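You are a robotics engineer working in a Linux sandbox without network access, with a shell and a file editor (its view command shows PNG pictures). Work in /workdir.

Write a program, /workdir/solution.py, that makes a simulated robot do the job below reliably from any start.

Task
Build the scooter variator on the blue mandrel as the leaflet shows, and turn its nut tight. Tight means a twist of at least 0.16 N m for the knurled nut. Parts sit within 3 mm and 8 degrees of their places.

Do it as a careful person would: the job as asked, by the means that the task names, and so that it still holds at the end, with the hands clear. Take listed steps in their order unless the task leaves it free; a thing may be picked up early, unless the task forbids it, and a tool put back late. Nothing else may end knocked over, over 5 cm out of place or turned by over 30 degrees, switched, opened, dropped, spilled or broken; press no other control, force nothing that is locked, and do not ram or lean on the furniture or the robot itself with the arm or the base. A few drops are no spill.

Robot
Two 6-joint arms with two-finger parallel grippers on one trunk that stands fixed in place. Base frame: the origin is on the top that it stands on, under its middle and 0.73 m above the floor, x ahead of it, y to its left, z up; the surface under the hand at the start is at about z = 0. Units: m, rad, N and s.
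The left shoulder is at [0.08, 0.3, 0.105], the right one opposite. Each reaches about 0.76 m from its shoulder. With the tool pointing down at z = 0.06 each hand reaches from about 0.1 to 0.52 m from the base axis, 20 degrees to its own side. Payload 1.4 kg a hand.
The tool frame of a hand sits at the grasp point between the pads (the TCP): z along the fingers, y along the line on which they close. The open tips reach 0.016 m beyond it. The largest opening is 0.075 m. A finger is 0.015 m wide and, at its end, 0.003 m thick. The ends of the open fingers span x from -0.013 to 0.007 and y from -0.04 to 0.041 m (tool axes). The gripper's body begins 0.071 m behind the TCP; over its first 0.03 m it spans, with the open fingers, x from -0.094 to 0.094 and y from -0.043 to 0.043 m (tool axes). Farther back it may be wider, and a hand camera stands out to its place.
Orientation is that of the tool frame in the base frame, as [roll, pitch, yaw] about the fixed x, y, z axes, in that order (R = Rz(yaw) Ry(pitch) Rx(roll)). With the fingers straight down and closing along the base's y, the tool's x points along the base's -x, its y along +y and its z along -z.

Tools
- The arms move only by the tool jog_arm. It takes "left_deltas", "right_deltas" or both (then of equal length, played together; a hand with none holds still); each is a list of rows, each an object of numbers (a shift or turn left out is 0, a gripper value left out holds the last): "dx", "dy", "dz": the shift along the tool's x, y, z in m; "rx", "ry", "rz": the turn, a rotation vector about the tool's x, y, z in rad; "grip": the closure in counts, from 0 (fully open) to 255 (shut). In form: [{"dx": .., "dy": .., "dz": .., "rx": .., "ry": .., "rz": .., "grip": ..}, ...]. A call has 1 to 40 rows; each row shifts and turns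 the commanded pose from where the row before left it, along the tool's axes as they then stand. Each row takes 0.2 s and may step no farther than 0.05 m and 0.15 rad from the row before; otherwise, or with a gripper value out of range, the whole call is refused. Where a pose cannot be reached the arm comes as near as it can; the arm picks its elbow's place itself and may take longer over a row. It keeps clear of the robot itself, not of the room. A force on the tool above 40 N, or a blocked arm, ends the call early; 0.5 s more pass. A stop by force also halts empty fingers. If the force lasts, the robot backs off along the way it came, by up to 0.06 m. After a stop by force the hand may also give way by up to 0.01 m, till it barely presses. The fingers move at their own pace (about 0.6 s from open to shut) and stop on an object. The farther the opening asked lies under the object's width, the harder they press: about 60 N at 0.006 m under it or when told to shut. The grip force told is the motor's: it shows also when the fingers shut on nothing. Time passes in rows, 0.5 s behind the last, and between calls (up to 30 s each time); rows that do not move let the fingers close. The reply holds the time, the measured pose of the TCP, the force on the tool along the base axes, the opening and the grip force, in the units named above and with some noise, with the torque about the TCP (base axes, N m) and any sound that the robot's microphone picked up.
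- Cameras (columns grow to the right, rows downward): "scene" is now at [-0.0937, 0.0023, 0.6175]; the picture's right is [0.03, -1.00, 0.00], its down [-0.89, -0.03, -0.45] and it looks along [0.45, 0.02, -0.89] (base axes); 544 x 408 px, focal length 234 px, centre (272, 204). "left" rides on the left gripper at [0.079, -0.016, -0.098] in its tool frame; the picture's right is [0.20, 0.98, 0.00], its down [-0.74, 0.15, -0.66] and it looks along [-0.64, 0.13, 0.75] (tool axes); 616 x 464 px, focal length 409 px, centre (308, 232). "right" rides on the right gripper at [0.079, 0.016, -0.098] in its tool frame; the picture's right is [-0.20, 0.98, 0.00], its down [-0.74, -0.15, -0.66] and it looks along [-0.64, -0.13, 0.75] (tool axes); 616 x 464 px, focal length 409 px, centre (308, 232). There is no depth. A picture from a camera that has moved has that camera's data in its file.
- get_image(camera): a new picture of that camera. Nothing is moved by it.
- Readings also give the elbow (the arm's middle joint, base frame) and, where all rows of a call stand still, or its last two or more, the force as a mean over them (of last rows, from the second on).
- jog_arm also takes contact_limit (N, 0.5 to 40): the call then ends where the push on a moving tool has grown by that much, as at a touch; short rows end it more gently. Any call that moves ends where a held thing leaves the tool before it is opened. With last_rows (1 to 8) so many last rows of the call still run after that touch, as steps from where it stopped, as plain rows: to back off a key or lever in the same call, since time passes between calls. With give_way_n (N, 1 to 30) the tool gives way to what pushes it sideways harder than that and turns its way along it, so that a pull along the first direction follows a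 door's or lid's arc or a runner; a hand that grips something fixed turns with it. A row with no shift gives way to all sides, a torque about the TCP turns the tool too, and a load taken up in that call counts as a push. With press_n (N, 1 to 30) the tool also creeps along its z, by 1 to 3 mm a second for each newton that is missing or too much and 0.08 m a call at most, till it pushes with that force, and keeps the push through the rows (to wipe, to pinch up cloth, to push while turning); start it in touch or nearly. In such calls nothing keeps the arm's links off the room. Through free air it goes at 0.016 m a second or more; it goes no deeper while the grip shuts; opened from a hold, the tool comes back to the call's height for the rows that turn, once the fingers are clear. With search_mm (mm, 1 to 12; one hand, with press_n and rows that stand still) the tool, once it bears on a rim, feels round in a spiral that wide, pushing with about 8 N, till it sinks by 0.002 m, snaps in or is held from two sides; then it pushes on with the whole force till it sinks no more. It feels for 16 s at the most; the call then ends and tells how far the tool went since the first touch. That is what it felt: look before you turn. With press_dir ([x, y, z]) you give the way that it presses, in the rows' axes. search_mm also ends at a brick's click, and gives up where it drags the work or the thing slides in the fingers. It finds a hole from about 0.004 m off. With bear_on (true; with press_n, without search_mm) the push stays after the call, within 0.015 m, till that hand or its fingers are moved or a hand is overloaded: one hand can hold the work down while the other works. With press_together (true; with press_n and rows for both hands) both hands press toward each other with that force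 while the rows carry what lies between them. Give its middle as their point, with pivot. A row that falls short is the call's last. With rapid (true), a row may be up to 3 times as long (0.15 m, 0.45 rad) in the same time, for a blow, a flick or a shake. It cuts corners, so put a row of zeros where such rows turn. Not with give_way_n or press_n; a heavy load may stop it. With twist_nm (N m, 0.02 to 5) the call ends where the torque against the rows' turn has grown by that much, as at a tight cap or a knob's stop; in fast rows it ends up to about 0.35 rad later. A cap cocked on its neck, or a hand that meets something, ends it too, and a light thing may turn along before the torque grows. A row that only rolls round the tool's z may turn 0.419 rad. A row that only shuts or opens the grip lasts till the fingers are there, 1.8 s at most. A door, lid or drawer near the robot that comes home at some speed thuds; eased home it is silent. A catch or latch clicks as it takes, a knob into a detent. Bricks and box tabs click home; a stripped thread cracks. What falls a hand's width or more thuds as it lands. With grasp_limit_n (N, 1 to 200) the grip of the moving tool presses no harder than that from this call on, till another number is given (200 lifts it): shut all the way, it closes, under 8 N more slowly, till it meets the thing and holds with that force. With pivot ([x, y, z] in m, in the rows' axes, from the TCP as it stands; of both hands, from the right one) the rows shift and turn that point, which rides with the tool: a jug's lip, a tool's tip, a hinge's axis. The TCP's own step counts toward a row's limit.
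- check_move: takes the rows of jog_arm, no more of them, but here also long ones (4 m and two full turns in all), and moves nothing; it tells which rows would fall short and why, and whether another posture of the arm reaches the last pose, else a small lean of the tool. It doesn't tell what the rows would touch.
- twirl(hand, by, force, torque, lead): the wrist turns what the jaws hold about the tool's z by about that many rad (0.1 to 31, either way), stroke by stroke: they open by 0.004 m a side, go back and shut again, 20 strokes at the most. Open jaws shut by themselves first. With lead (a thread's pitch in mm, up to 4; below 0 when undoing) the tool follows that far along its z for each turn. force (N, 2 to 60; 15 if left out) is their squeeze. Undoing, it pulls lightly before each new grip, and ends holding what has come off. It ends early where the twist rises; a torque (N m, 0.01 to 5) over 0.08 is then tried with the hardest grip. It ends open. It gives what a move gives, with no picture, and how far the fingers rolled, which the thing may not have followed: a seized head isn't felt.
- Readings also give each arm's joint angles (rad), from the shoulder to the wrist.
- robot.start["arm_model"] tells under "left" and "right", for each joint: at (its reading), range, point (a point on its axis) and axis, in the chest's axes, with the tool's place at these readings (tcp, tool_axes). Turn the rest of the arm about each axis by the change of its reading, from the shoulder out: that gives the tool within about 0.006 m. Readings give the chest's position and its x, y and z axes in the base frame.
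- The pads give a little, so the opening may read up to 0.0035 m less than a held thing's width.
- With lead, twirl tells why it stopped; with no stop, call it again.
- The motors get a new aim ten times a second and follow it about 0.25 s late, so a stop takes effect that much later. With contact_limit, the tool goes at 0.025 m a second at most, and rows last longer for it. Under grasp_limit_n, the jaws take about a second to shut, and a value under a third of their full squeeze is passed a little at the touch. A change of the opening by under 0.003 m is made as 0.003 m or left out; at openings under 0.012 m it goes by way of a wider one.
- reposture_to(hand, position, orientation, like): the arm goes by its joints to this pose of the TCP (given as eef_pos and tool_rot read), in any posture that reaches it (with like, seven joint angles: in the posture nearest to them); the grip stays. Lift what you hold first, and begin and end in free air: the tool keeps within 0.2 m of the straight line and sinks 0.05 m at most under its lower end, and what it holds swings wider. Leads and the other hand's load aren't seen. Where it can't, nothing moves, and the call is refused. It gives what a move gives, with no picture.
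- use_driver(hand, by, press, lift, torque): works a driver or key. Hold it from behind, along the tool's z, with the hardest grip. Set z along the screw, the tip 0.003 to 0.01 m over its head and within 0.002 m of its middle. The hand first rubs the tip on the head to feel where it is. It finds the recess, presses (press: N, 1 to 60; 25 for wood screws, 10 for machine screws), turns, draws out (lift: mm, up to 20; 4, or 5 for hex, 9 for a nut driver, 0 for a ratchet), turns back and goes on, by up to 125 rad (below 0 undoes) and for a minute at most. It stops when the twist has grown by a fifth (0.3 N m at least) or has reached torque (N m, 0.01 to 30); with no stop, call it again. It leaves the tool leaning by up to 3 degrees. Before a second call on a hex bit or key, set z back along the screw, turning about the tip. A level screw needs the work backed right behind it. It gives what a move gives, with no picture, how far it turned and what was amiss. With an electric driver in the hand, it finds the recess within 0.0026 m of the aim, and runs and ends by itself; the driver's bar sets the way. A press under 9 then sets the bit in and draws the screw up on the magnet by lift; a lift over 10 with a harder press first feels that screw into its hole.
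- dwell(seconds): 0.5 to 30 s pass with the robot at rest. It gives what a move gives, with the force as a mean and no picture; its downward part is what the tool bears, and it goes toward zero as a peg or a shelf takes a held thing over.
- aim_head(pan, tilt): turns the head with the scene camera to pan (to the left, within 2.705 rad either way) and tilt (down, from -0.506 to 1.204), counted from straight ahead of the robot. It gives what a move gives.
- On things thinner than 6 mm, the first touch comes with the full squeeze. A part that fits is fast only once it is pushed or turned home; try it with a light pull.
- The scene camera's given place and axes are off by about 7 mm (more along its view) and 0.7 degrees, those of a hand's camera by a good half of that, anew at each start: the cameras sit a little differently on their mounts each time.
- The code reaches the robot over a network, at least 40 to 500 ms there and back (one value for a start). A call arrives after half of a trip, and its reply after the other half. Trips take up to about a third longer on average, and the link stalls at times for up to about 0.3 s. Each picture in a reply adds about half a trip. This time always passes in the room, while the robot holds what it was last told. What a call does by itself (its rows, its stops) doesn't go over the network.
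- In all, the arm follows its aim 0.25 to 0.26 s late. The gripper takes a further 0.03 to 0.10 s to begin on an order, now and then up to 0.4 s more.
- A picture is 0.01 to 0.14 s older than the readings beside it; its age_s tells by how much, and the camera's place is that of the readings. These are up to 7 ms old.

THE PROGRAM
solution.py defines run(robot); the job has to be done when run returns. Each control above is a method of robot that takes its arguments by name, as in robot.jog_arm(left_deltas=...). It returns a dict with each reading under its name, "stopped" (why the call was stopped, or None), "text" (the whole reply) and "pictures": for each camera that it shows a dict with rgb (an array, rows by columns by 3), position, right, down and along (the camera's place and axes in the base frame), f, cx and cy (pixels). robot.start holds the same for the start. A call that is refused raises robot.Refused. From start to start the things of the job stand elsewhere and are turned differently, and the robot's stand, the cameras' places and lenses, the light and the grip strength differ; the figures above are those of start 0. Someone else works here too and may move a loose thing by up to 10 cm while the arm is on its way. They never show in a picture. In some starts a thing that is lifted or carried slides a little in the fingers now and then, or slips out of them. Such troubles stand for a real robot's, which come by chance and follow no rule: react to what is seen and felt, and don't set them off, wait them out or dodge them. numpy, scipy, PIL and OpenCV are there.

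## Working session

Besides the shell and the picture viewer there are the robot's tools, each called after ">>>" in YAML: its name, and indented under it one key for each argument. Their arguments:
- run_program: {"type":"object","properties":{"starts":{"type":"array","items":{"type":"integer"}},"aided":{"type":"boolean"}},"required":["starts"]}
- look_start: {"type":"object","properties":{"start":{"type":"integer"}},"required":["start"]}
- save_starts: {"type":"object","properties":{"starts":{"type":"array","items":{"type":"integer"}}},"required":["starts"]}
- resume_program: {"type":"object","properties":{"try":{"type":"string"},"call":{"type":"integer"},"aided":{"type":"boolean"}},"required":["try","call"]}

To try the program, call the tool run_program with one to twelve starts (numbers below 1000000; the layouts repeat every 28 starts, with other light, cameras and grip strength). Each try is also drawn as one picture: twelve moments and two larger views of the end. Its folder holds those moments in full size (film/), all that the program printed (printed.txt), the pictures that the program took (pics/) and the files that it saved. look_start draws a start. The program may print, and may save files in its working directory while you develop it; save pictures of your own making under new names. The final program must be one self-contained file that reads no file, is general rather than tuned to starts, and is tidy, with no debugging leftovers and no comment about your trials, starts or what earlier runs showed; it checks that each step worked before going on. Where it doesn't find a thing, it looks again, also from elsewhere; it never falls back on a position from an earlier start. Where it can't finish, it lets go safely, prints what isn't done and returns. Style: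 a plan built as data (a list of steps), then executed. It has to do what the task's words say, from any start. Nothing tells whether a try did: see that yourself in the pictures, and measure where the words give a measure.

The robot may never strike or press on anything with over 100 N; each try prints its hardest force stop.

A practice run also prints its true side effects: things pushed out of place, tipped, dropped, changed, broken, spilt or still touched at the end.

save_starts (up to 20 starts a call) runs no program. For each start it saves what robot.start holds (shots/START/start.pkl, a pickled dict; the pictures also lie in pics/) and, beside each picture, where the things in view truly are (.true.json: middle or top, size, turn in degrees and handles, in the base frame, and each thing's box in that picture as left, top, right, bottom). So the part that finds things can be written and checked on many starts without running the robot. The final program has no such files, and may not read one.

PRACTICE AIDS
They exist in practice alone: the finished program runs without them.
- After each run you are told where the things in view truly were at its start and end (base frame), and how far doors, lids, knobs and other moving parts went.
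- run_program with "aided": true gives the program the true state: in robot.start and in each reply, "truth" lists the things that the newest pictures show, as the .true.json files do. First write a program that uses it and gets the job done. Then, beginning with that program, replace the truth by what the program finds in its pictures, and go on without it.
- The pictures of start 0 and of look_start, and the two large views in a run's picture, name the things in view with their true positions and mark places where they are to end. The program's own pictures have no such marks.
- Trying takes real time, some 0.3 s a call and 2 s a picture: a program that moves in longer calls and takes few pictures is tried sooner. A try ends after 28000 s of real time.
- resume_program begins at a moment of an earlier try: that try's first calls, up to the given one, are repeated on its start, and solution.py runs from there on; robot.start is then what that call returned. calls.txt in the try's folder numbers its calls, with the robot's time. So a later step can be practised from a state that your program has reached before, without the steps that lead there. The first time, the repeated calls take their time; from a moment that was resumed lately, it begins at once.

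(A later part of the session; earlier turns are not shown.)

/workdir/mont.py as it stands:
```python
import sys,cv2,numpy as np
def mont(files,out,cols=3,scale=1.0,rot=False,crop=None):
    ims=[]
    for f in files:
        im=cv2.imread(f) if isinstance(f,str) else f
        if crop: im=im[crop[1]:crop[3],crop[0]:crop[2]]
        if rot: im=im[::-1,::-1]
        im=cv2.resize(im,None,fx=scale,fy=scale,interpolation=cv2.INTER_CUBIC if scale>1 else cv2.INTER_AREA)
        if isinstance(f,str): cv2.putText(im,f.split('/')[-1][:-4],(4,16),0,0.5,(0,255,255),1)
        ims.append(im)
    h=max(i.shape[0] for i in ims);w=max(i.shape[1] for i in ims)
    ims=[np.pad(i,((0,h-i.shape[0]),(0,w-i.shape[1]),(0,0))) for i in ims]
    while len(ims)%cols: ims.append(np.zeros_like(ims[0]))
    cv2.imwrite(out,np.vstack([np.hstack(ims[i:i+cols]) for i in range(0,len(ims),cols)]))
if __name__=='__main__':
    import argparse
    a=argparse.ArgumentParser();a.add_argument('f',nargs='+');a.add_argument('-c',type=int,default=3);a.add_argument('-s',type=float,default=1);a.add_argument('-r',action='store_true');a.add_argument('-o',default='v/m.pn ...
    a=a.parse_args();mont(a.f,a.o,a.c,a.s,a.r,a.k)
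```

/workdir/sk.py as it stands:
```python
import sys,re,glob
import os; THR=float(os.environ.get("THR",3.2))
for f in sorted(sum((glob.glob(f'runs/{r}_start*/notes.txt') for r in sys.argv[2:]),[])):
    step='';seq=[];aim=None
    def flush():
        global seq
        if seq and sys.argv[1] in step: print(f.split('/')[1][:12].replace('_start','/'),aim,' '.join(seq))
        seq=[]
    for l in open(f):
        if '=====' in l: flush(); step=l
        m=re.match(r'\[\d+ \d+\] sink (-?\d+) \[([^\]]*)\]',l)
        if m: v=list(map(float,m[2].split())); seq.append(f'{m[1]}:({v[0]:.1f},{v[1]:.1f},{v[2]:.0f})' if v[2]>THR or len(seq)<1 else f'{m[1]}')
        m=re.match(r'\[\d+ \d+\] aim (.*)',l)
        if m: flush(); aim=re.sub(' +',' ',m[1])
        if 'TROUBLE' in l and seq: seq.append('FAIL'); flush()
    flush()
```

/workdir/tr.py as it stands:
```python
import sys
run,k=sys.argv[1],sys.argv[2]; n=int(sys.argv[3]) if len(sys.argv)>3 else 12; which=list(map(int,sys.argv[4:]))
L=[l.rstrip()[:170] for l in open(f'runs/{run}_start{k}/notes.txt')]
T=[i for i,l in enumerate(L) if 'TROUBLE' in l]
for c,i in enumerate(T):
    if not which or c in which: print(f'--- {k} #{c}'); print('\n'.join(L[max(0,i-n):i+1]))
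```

View /workdir/v/map.png

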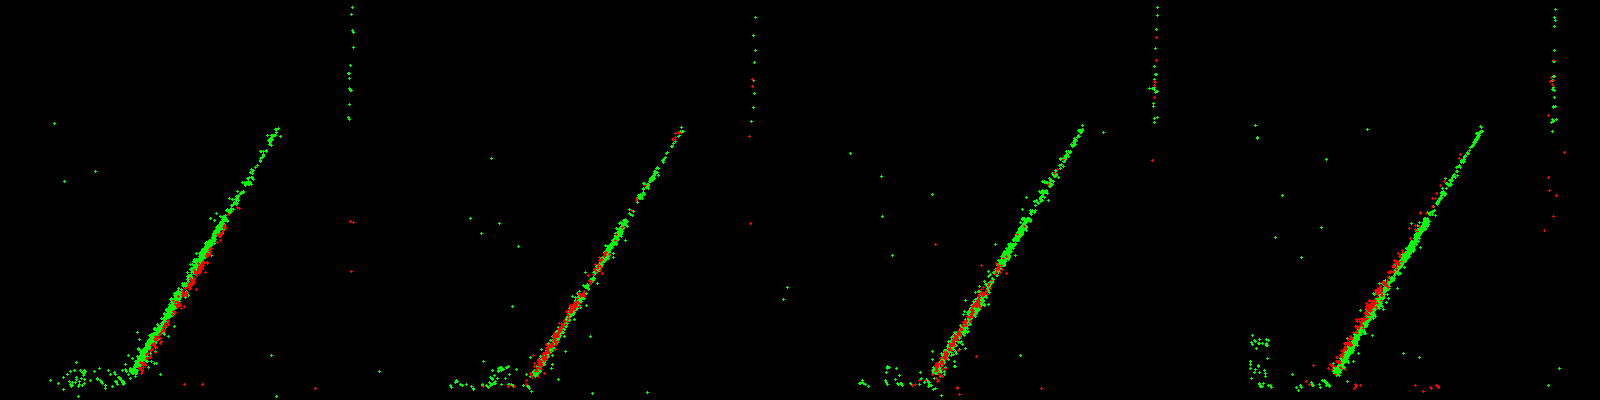

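```bash
cd /workdir && python tr.py 021 34 7 0 1 | cut -c1-150; grep -A14 "not seen in its seat" runs/021_start34/notes.txt | cut -c1-150 | tail -13;  grep -A16 "cannot be taken" runs/021_start34/notes.txt | grep -v truth | cut -c1-150; awk '$1>=791 && $1<=796' runs/021_start44/texts.txt | cut -c1-400
```

```text
--- 34 #0
[722 1109] aim [0.6 0.4 0.7] 0.4
[723 1113] sink 0 [-0.4 -0.5  0.8 -1.9  1.8 -1.5] [4.6, -2.8, 3.6]
[726 1116] stack  0.4 1265 [-0.6  0.2 -1.6  0.4  0.6 -0.8]
[726 1116] seated roller 0.29 12 [-0.4  0.8 -1.  -0.  -0.  -1.3]
[726 1116]    truth [-27.9   9.9  -2.1] tilt 11 90.6 yaw 102.0 -143.4
[726 1116]    truth [-2.9 -0.1 -2.1] tilt 56 90.6 yaw -138.0 -143.4
[726 1116]    truth [  3.1 -26.1  -2.1] tilt 101 90.6 yaw 162.0 -143.4
[726 1116] TROUBLE the roller is not seen in its seat
--- 34 #1
[763 1193]    truth [-25.2   9.3  -0.9] tilt 34 91.5 yaw -138.0 101.8
[763 1193]    truth [20.8 19.3 -0.9] tilt 101 91.5 yaw 162.0 101.8
[763 1193]    truth [-0.2  0.3 -0.9] tilt 11 91.5 yaw -78.0 101.8
[763 1193] again roller 0.53 312 [  -0.8   -0.    -1.7  130.   -44.2 -116.4]
[763 1193]    truth [21.1 19.5 -2. ] tilt 11 89.5 yaw 102.0 -18.4
[763 1193]    truth [  6.1 -26.5  -2. ] tilt 34 89.5 yaw -138.0 -18.4
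[763 1193]    truth [ 0.1  1.5 -2. ] tilt 11 89.5 yaw -18.0 -18.4
[763 1193] TROUBLE the roller cannot be taken to its place
[747 1157] stack  0.49 1643 [ 1.  -0.3 -1.6 -0.1  0.3 -1.4]
[747 1157] stack  0.55 1744 [-1.5  0.4 -1.7  0.3  0.6  0.6]
[747 1157] stack  0.45 1692 [ 0.7 -0.2 -0.9 -0.6  0.2 -0.1]
[747 1157] again roller 0.63 167 [  3.    0.9   0.  102.4  90.9 113.7]
[747 1157]    truth [-24.4  10.   -1.2] tilt 11 91.8 yaw 102.0 -139.0
[747 1157]    truth [ 0.6  0.  -1.2] tilt 56 91.8 yaw -138.0 -139.0
[747 1157]    truth [  6.6 -26.   -1.2] tilt 101 91.8 yaw 162.0 -139.0
[747 1157] ===== 13 check the rollers
[751 1168] search  0.61 1997 [ 0.  -0.   1.   0.7  0.  -0.1]
[763 1193] stack  0.53 1863 [-1.1 -1.2 -1.   0.2  0.4 -1.3]
[763 1193] stack  0.48 1592 [ 0.3  1.4 -0.7  0.   0.3  0.9]
[763 1193] stack  0.46 1677 [-0.1  0.5 -0.6 -0.4  0.3  0.4]
[763 1193] again roller 0.57 362 [  1.   -0.4  -0.3  36.8 104.    0.3]
[763 1193] TROUBLE the roller cannot be taken to its place
[770 1237] search  0.61 1901 [ 0.8 -0.2  0.2  0.5 -0.2  0. ]
[782 1260] stack  0.53 1848 [-1.7 -1.9 -1.1  0.2  0.4 -1.4]
[782 1260] stack  0.48 1641 [ 0.1  0.7 -0.1 -0.   0.   0.5]
[782 1260] stack  0.47 1694 [-1.8 -2.2 -0.7 -0.4  0.1  0.4]
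[782 1260] again roller 0.58 131 [-0.8 -3.3 -7.3  1.9  1.5 -1.4]
[786 1271] search  0.6 1984 [ 1.9  2.4  0.5  0.6 -0.   0.2]
[798 1293] stack  0.52 1927 [-1.2 -1.4 -1.2  0.2  0.4 -1.1]
[798 1293] stack  0.48 1666 [ 1.2 -0.2 -0.   0.   0.   0.9]
[798 1293] stack  0.46 1619 [-1.9  0.9 -1.   0.2  0.9  0.5]
[798 1293] again roller 0.58 311 [ 1.2 -1.  -0.9  2.5 -0.9  0.1]
791 1372.3 get_image  || taken 
792 1376.2 jog_arm  ||  
793 1378.0 jog_arm  ||  
794 1386.7 dwell  ||  
795 1388.7 dwell  ||  
796 1390.0 jog_arm  ||  
```

```bash
cd /workdir && python tr.py 021 47 8 0 5 | cut -c1-150; python tr.py 021 49 8 0 1 | cut -c1-150; grep "out of reach" runs/021_start47/texts.txt | cut -c1-420 | tail -3; THR=3.2 python sk.py "put on slide" 020 021 | cut -c1-220
```

```text
--- 47 #0
[320 438] part boss 0.52 342 [-0.2 -2.1  3.3 -1.3  0.8  0. ]
[320 438]    truth [-0.6 -4.3  5.2] tilt 0 1.5 yaw -140.0 -86.2
[323 441] part boss 0.49 343 [-2.  -0.   0.1 -0.1 -0.4  0. ]
[323 441]    truth [-2.6 -4.4  5.2] tilt 0 1.4 yaw -140.0 -86.2
[325 443] part boss 0.51 344 [ 0.2 -0.1  0.6 -0.1  0.2 -0. ]
[325 443]    truth [-2.4 -4.5  5.9] tilt 0 1.7 yaw -140.0 -86.2
[326 446] at grip [ 0.8 -0.3 -2.4  2.7 -3.3 -5.8]
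[332 455] at grip [ 0.6  2.1 -3.4  9.4 -0.1  2.2]
[332 455] TROUBLE something is in the way at the boss
--- 47 #5
[1242 1846] sink 0 [-1.  -0.8  0.7  5.5  3.  -6.6] [3.0, -0.5, 4.1]
[1245 1848] stack  0.51 930 [ 0.6  0.2 -0.1  0.1  0.6  0.1]
[1245 1848]   yaw sliding pulley 0.54 [0.1]
[1245 1848]   yaw ramp plate 0.45 [-0.2]
[1245 1848] seated spacer 0.59 297 [-0.5  0.1  0.7 -0.1  0.   0.2]
[1245 1848]    truth [-0.3 -1.2  1. ] tilt 0 0.6 yaw -172.0 -19.7
[1246 1851] ===== 20 start the nut
[1251 1851] plan nut 1 0.25 0.0 [ 0.3 -0.6  2.6  1.   1.2 -1.3] [0.5 0.1 1.7 1.1 1.8 0.6]
[1257 1860] TROUBLE the left arm stopped: out of reach
--- 49 #0
[585 878] ===== 10 put in roller 4 of 6
[585 878] plan roller 0 0.93 0.0 [1.1 0.9 1.1 0.5 1.7 0.2] [ 0.7  0.7  1.   1.3  1.5 -0.5]
[595 896] part roller 0.61 97 [ 0.7 -2.9  0.6  0.1 -0.1 -0.4]
[595 896]    truth [ 1.8 -3.3 -0.6] tilt 0 89.9 yaw -48.0 -47.7
[602 908] part roller 0.54 85 [ 0.9 -0.5 -0.4 -0.2  0.2 -0.6]
[602 908]    truth [ 2.7 -3.8 -1. ] tilt 0 90.2 yaw -48.0 -48.6
[603 911] at grip [-0.6  1.3 -3.4  3.5 -3.3  1.7]
[609 922] at grip [ 1.9  1.2 -4.3  6.7 -0.8  3.7]
[609 922] TROUBLE something is in the way at the roller
--- 49 #1
[754 1160]    truth [-0.8 -2.2  2.8] tilt 11 89.7 yaw -95.0 -2.2
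[757 1164] part roller 0.68 85 [-0.4  0.  -0.5  0.   0.4 -1.1]
[757 1164]    truth [-1.2 -2.1  2.3] tilt 11 90.0 yaw -95.0 -179.4
[758 1166] at grip [-0.1 -0.2 -0.5  1.1  2.2 -1.2]
[758 1166] at grip [-0.1 -0.2 -0.5  1.1  2.2 -1.2]
[759 1168] gap 13.9 15.0
[761 1170] hold roller 0.5 38 [-1.1  0.1  1.9  0.2  0.   0.3]
[761 1170]    truth [-0.3 -2.   1.5] tilt 12 90.3 yaw -95.0 109.5
[761 1170] TROUBLE the roller is held askew
1256 1859.2 jog_arm  ||  ["left hand out of reach, approached as far as the arm can: row 4 (row 4: the arm would meet the robot's body; short by 0.007 m and 0.0 rad)"]
020/36 [-0. -0. 1.3] 0.1 10:(0.9,0.5,-0) 0
020/36 [-0.8 -0.6 0.2] 0.3 10:(0.1,-0.2,-0) 0
020/36 [-0.2 -0.4 -0.8] 0.5 10:(-0.4,-0.2,2) 0
020/37 [-0. 0.4 0. ] 0.3 10:(0.5,0.6,1) 0
020/37 [-0.3 0.5 -1.3] 1.3 10:(0.8,-0.8,2) 0
020/37 [-0.4 -0.1 -0.1] 0.8 10:(0.5,-0.0,1) 0
020/38 [-0.7 -0.5 -0.7] 0.5 10:(0.4,-0.6,0) 0
020/38 [ 0.2 -0.6 -0.9] 0.2 10:(0.3,0.3,1) 0
020/38 [ 0.6 -0.1 -0.3] 0.5 10:(0.5,0.2,1) 0:(-1.2,-0.4,6) 0
020/42 [-0.2 0.3 -0.6] 0.3 10:(0.3,-0.7,1) 0
020/42 [-0.6 0.4 0.2] 0.4 10:(-0.1,0.4,-0) 0
020/42 [ 0.5 0.5 -0.1] 0.4 10:(0.9,0.5,1) 0
021/34 [ 0.2 -0.5 0.5] 1.6 10:(0.4,-0.3,1) 0
021/34 [ 0.1 0.6 -0.1] 0.2 10:(0.6,-0.6,1) 3
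021/34 [ 0.5 -0.7 -0.3] 0.3 10:(0.6,0.1,2) 0
021/43 [ 0.6 -0. -0.5] 0.3 10:(0.3,-0.4,1) 3 3:(2.9,0.2,3) 3:(2.1,-1.3,3) 3
021/43 [-0.7 -0.3 0.1] 1.2 10:(0.7,1.2,0) 0
021/44 [-0.3 0.2 0.4] 0.0 10:(0.4,-0.1,1) 0
021/44 [-0. 0.6 -0.4] 0.3 10:(0.4,-0.3,-0) 0:(0.4,0.9,6) 0
021/44 [-0.4 -0.5 -0.6] 0.3 10:(0.7,-0.0,6)
021/44 [ 0.2 0.3 -0.8] 0.6 10:(0.5,-0.2,6)
021/44 [ 0. 0.6 -1.8] 1.0 10:(0.3,-0.2,6)
021/44 [ 0.6 -0.6 -0.5] 0.5 10:(0.1,1.0,5) FAIL
021/44 [ 0.6 -0.4 -0.3] 0.6 10:(-0.1,-0.6,-0) 0:(-0.9,-0.1,6) 0
021/46 [ 0.3 -0.5 1.4] 0.2 10:(-0.3,-0.2,-0) 0
021/46 [-0. -0.3 -1.7] 1.0 10:(1.3,0.4,0) 0:(0.6,-0.2,5) 0:(-0.2,0.7,5) 0
021/47 [ 0.6 -0.2 1.3] 0.3 10:(-0.2,0.3,2) 0:(1.5,-0.6,5) 0
021/47 [-0.7 0.4 -0.3] 1.3 10:(1.0,-0.3,1) 0:(2.5,-1.5,12) 0:(3.2,-2.3,11) 0:(2.2,0.7,12) 0:(4.8,0.1,11)
021/47 [0.1 0.1 0.1] 0.5 10:(1.2,-0.1,-1) 0:(0.2,-0.2,5) 0:(0.7,-1.8,5) 0
021/47 [-0.6 0.4 -0.6] 0.4 10:(0.7,1.1,1) 0
021/48 [ 0.1 0.6 -0.1] 0.2 10:(0.5,0.1,1) 0
021/48 [ 0.1 0.2 -0.5] 0.7 10:(1.2,0.0,-0) 0
021/48 [-0.1 -0.2 1.3] 0.6 10:(0.5,-1.1,0) 0
021/49 [ 0.2 -0.6 -0.1] 0.2 10:(-0.3,-1.7,4)
021/49 [-0.7 0.5 -0.9] 0.4 10:(0.5,0.4,2) 2:(1.7,-0.9,4) 2
021/49 [-0.3 -0.6 0.4] 1.8 10:(-0.6,-0.5,1) 0:(1.6,-3.6,10) 0:(2.3,-2.7,10) 0:(3.7,-5.1,10) 0:(1.1,-5.7,10)
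021/49 [-0.4 1.3 -1.2] 0.4 10:(0.7,-0.1,1) 0:(1.4,-0.7,10) 0:(1.8,-2.9,10) 0:(3.4,-4.5,10) 0:(2.3,-4.3,10)
021/49 [0.6 0.5 0.7] 0.4 10:(0.2,0.3,3)
021/49 [ 0.7 0.4 -0.9] 0.5 10:(-0.9,0.3,1) 0:(1.3,-1.0,10) 0:(0.6,-0.3,10) 0:(3.3,-2.0,10) 0:(0.8,-2.4,10) FAIL
021/49 [ 0.7 -0.1 -1.1] 0.5 10:(0.1,0.2,2) 0
021/49 [-0.8 -0.4 2.2] 0.9 10:(-0.1,-0.4,-1) 0:(0.9,-0.4,11) 0:(-0.2,-1.0,10) 0:(0.7,-1.4,11) 0:(-0.2,-2.9,11)
021/49 [0.7 0.5 0.9] 0.2 10:(1.0,0.1,0) 0:(2.0,-1.1,11) 0:(1.6,-0.4,10) 0:(1.5,-0.4,11) 0:(-0.8,-1.7,12)
021/49 [ 0.1 -0. -0.5] 0.3 10:(1.3,-0.1,-3) 0:(-0.1,1.2,5) 0:(0.8,-0.7,12) 0:(2.6,-0.2,11) 0
```

```bash
cd /workdir && grep -n "slide 2 of 3" -A400 runs/021_start49/notes.txt | grep -v "yaw [sr]" | grep -E "plan|aim|sink|hold slide|truth|TROUBLE|stack|=====" | sed -n 1,64p | cut -d- -f2- | cut -c1-140
```

```text
548:[1046 1648] ===== 17 put on slide 2 of 3
[1060 1669]    truth [-1.5 -0.8 -0.5] tilt 0 0.6 yaw 57.0 57.0
[1064 1675] hold slide 0.69 111 [ 0.3  0.1 -0.2 -0.4 -1.3 -0.1]
[1064 1675]    truth [-2.3 -1.4  1.1] tilt 0 1.5 yaw 57.0 57.0
[1069 1682] hold slide 0.64 111 [-0.1 -0.1  0.2 -0.2 -0.  -0.2]
[1069 1682]    truth [-1.6 -0.9 -0.4] tilt 1 0.1 yaw 4.0 4.9
[1074 1689]    truth [-2.4 -0.6 -0.4] tilt 0 0.2 yaw 4.0 5.1
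[1078 1689] plan slide 7 0.57 0.0 [-0.1 -0.1  2.4  0.4  1.6 -0. ] [ 0.6  0.4  1.3  1.1  1.1 -1. ]
[1084 1698]    truth [-1.3 -0.8 -0.8] tilt 0 0.7 yaw 4.0 5.5
[1088 1704] hold slide 0.62 109 [-0.4  0.1  1.  -0.2  1.3 -0.4]
[1088 1704]    truth [-0.8 -0.3 -1. ] tilt 0 1.0 yaw 5.0 5.9
[1093 1718] hold slide 0.59 108 [-0.4  0.2  0.6  0.3 -1.1  0.7]
[1093 1718]    truth [ 0.6 -2.3 -0.9] tilt 0 1.4 yaw -96.0 -95.6
[1093 1718] stack  0.51 218 [ 0.5 -1.1 -1.  -0.   0.7 -0.1]
[1093 1718] aim [ -1.8   0.8 -20.2] 1.8
[1102 1734] hold slide 0.49 62 [ 3.   0.2  1.9 -1.5 25.9 -1. ]
[1102 1734]    truth [-1.2 -1.3 -3. ] tilt 1 26.0 yaw -95.0 -92.9
[1102 1734] stack  0.46 410 [-1.6 -1.7 -0.1 -0.2  0.6 -0.5]
[1102 1734] aim [-0.6 -3.2  3.8] 26.3
[1105 1740] stack  0.4 503 [-0.5 -1.6 -0.5 -0.5  0.7 -0.6]
[1105 1740] aim [-0.3 -0.6  0.4] 1.8
[1106 1743] sink 10 [-0.6 -0.5  1.4  1.1 -0.5  1.8] [-1.5, -0.6, 2.9]
[1108 1747] sink 0 [  1.6  -3.6  10.5 -22.4  -2.5  -4.1] [1.5, 2.3, 7.4]
[1110 1750] sink 0 [  2.3  -2.7  10.4 -25.4 -10.6  -4.6] [2.7, 0.5, 8.3]
[1112 1754] sink 0 [  3.7  -5.1  10.1 -33.7 -19.3 -10.5] [4.0, 1.1, 7.5]
[1114 1759] sink 0 [  1.1  -5.7  10.4 -29.3 -10.1  -7.7] [2.4, 0.9, 6.8]
[1117 1761] stack  0.41 435 [-0.3 -0.7  0.5 -0.5  0.7  1.1]
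[1117 1761] aim [-2.3  9.4 -1.4] 3.5
[1124 1772] stack  0.44 508 [-1.  -0.2 -0.2 -0.4  0.5  1.4]
[1124 1772] aim [-0.8 -0.1  0.1] 0.5
[1132 1786] stack  0.46 560 [-0.1 -0.  -0.4 -0.5  0.4  0.3]
[1132 1786] aim [ 4.6 -0.9  1.1] 0.8
[1140 1800] stack  0.46 471 [-0.3  0.1 -0.4 -0.4  0.5 -0.4]
[1140 1800] aim [-1.6 -0.  -1.4] 0.6
[1148 1813] stack  0.47 578 [-0.7 -0.5 -0.4 -0.4  0.5 -0. ]
[1148 1813] aim [ 2.1 -1.   2.7] 0.3
[1156 1827] stack  0.47 514 [-0.6 -0.3 -0.3 -0.4  0.5 -0.2]
[1156 1827] aim [-1.6 -2.1  0.3] 0.4
[1164 1841] stack  0.46 478 [-0.3 -0.3  0.  -0.4  0.5 -0.2]
[1164 1841] aim [-0.4  1.3 -1.2] 0.4
[1166 1846] sink 10 [ 0.7 -0.1  0.7 -0.2 -0.7  5.7] [1.0, 0.8, 3.5]
[1168 1850] sink 0 [ 1.4 -0.7  9.8 -9.4 -2.6 -2.3] [-0.1, 2.7, 6.4]
[1170 1853] sink 0 [  1.8  -2.9  10.2 -21.7  -5.3  -5.6] [-0.4, 1.1, 5.9]
[1172 1857] sink 0 [  3.4  -4.5   9.8 -27.3 -20.6  -8.2] [2.8, 1.4, 8.0]
[1174 1860] sink 0 [  2.3  -4.3   9.9 -24.5 -16.7 -10.1] [1.0, 1.4, 6.4]
[1177 1863] stack  0.42 394 [ 1.   1.5  0.2 -0.5  0.4  0.2]
[1177 1863] aim [-6.9  7.4 -5.1] 1.9
[1186 1878] stack  0.48 455 [-0.4 -0.4 -0.2 -0.4  0.5  0.3]
[1186 1878] aim [-0.6 -1.6 -3.6] 0.9
[1194 1891] stack  0.46 566 [-0.7 -0.9 -0.4 -0.4  0.5  0.1]
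[1194 1891] aim [1.2 0.5 2.7] 0.2
[1196 1895] stack  0.46 496 [ 1.1  0.7 -0.2 -0.4  0.4  0.3]
[1196 1895] aim [ 1.3  1.1 -0.6] 0.2
[1204 1908] stack  0.46 565 [-0.5 -0.6 -0.4 -0.3  0.5 -0.3]
[1204 1908] aim [-2.4 -3.8  2.9] 0.3
[1210 1918] stack  0.46 509 [ 0.1 -0.  -0.4 -0.5  0.5  0.1]
[1210 1918] aim [0.6 0.5 0.7] 0.4
[1211 1921] sink 10 [ 0.2  0.3  3.3  0.6 -1.   0.9] [-0.2, 1.0, 4.3]
[1214 1923] stack  0.47 416 [ 1.   1.1  0.4 -0.5  0.4 -0.1]
[1214 1923] aim [-0.4  1.4 -7.2] 0.4
[1223 1938] stack  0.48 435 [-0.9 -0.3 -0.1 -0.3  0.5 -0.1]
[1223 1938] aim [-2.2 -1.4 -5. ] 1.2
[1231 1952] stack  0.46 537 [-0.4 -1.  -0.3 -0.5  0.5  0.4]
[1231 1952] aim [2.5 0.3 1.4] 0.6
```

```bash
cd /workdir && python mont.py runs/021_start49/ov/{1088_hold,1093_hold,1093_stack,1102_hold,1102_stack,1105_stack}.jpg -c 6 -s 0.7; grep -h "^\[.*\] hold " runs/019_*/notes.txt runs/02[01]_*/notes.txt | python -c "
import sys,re,numpy as np
n=0
for l in sys.stdin:
    v=np.array(l.split('[')[2].strip(' ]\n').split(),float); n+=1
    if abs(v[3:]).max()>6 or abs(v[:3]).max()>3.5: print(l.strip())
print(n)"
```

```text
[576 792] hold roller 0.54 51 [ 4.   0.1 -3.2 -1.1  0.   0. ]
[490 758] hold roller 0.52 40 [-2.9  0.1  4.5  0.5  0.  -0. ]
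[566 884] hold roller 0.54 42 [-3.5  0.1  4.8  0.3 -0.  -0.1]
[260 400] hold boss 0.55 235 [-1.5  0.   0.7 -0.8  7.6  0.8]
[692 841] hold roller 0.6 37 [-3.7  0.2  4.9  0.1 -0.  -0.2]
[758 938] hold roller 0.61 39 [-2.9  0.2  5.5  0.5 -0.  -0. ]
[377 610] hold roller 0.69 51 [ 4.3  0.2 -7.8 -0.1  0.   0.5]
[344 500] hold sliding pulley 0.6 774 [ 0.6  0.  -0.2 -0.   7.7  0. ]
[456 620] hold roller 0.6 45 [-1.5  0.3  4.5  0.3  0.   0.2]
[287 422] hold boss 0.57 235 [-1.5  0.   0.8 -0.9  7.6  0.9]
[666 1133] hold roller 0.53 43 [-1.6  0.2  4.5  0.9  0.   0.6]
[562 856] hold roller 0.48 40 [-1.8  0.2  4.1  0.  -0.   0. ]
[789 1213] hold roller 0.54 37 [-2.9  0.3  4.7 -0.3  0.   0.1]
[1102 1734] hold slide 0.49 62 [ 3.   0.2  1.9 -1.5 25.9 -1. ]
1295
```

View /workdir/v/m.png

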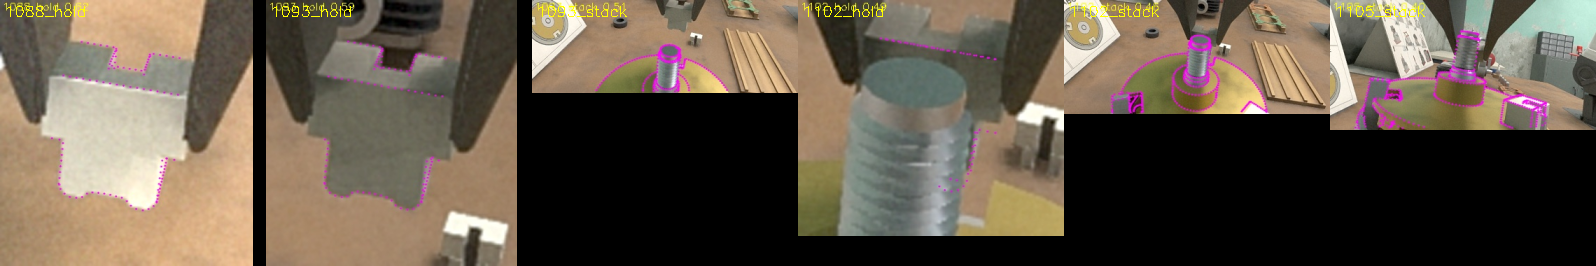

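```bash
cd /workdir && sed -n 75,112p src/f_calib.py && cat src/a_geom.py | sed -n 1,110p
```

```text
    spread = np.r_[np.tile([4, 6, 6, 60, 40, 40, 0.3, 0.3, 0.3, 6, 6, 6, 2, 2, 2], len(arms)),
                   np.tile([3, 1.5, 1.5, 2.5, 3, 4], len(views))] * 1e-3
    values = np.zeros(len(spread))
    owns = [np.r_[15 * arms.index(view.arm) + np.arange(15), 15 * len(arms) + 6 * k + np.arange(6)]
            for k, view in enumerate(views)]

    def camera(view, own):
        arm = view.arm
        arm.offsets, arm.mount = own[:6], nudge_about(arm.rough_mount, own[6:12], TIPS)
        arm.shift = own[12:15] + arm.nominal(arm.first_joints).p - arm.nominal(arm.first_joints + own[:6]).p
        view.place(arm.pose(view.q + own[15:]))
        return view.camera

    for turn in range(22):
        if turn % 7 == 0:
            by_unknown = np.zeros((6 * len(views), len(values)))
            for k, (view, own) in enumerate(zip(views, owns)):
                now = camera(view, values[own])
                by_unknown[6 * k:6 * k + 6, own] = np.transpose(
                    [camera(view, values[own] + 1e-5 * step) - now for step in np.eye(21)]) / 1e-5
        cameras = Pose.stack([camera(view, values[own]) for view, own in zip(views, owns)])
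        lines = [part for end, rays in ((0, matches[:, 2:5]), (1, matches[:, 5:8]))
                 for part in (cameras.p[pair[:, end]], np.einsum('nij,nj->ni', cameras.R[pair[:, end]], rays))]
        miss, sound = ray_miss(*lines, height)
        by_camera = []
        for k, step in itertools.product(range(4), 1e-6 * np.eye(3)):
            moved = lines[k] + (np.cross(step, lines[k]) if k % 2 else step)
            by_camera.append((ray_miss(*lines[:k], moved, *lines[k + 1:], height)[0] - miss) / 1e-6)
        scale = max(0.0008, 0.05 * 0.7 ** turn) * np.maximum(1, size / 5)
        weight = sound / (1 + (miss / scale / 1.5) ** 2) / scale / 2
        columns = np.repeat(6 * pair[:, :, None] + np.arange(6), 2, axis=0).ravel()
        slopes = coo_matrix(((np.dstack(by_camera) * weight[..., None]).ravel(),
                             (np.repeat(np.arange(miss.size), 12), columns)), (miss.size, 6 * len(views))).tocsr()
        values -= np.linalg.solve(by_unknown.T @ (slopes.T @ slopes).toarray() @ by_unknown + np.diag(spread ** -2),
                                  by_unknown.T @ (slopes.T @ (miss * weight).ravel()) + values / spread ** 2)
    for view, own in zip(views, owns):
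        camera(view, values[own])
    return int((sound & (abs(miss) < 2 * scale)).all(1).sum())
MM = 1e-3
DEG = np.pi / 180
UP = np.array([0.0, 0.0, 1.0])
DOWN = np.diag([-1.0, 1.0, -1.0])


class Trouble(Exception):
    """Something did not go as planned; the step may be tried again."""


# ---------------------------------------------------------------- geometry

def rot_x(a):
    c, s = np.cos(a), np.sin(a)
    return np.array([[1, 0, 0], [0, c, -s], [0, s, c]])


def rot_y(a):
    c, s = np.cos(a), np.sin(a)
    return np.array([[c, 0, s], [0, 1, 0], [-s, 0, c]])


def rot_z(a):
    c, s = np.cos(a), np.sin(a)
    return np.array([[c, -s, 0], [s, c, 0], [0, 0, 1]])


def exp(vector):
    return cv2.Rodrigues(np.array(vector, float))[0]


def log(matrix):
    return Rotation.from_matrix(matrix).as_rotvec()


def norm(v):
    return np.linalg.norm(v, axis=-1)


def unit(v):
    return v / (norm(v)[..., None] + 1e-12)


def wrap(angle, period=2 * np.pi):
    return (angle + period / 2) % period - period / 2


def angle_between(a, b):
    return np.arccos(np.clip(unit(a) @ unit(b), -1, 1))


def bearing(v):
    return np.arctan2(v[..., 1], v[..., 0])


def distance_to_line(points, a, b):
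    """How near the points come to the line from a to b."""
    share = np.clip((points - a) @ (b - a) / norm(b - a) ** 2, 0, 1)
    return norm(points - a - share[:, None] * (b - a)).min(initial=1.0)


def ring(radius, count, first=0.0):
    a = first + np.arange(count) * 2 * np.pi / count
    return radius * np.c_[np.cos(a), np.sin(a)]


class Pose:
    """A rigid transform, or an array of them: place p and axes R (as columns)."""

    def __init__(self, p=(0, 0, 0), R=np.eye(3)):
        self.p, self.R = np.array(p, float), np.array(R, float)

    @staticmethod
    def stack(poses):
        return Pose([pose.p for pose in poses], [pose.R for pose in poses])

    def __getitem__(self, index):
        return Pose(self.p[index], self.R[index])

    def __matmul__(self, other):
        return Pose(self.p + (self.R @ other.p[..., None])[..., 0], self.R @ other.R)

    def __call__(self, points):
        return np.asarray(points) @ self.R.T + self.p

    def __sub__(self, other):
        return np.r_[self.p - other.p, log(self.R @ other.R.T)]

    def inv(self):
        R = np.linalg.inv(self.R)
        return Pose(-R @ self.p, R)

    def shifted(self, shift):
        return Pose(self.p + shift, self.R)

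    def raised(self, height):
        return self.shifted(height * UP)

    def nudged(self, twist):
        return Pose(self.p + twist[:3], exp(twist[3:]) @ self.R)

    def turned(self, angle, about):
        return Pose(about + rot_z(angle) @ (self.p - about), rot_z(angle) @ self.R)

    @property
    def yaw(self):
        return bearing(self.R[..., 0])


def spin(angle):
```

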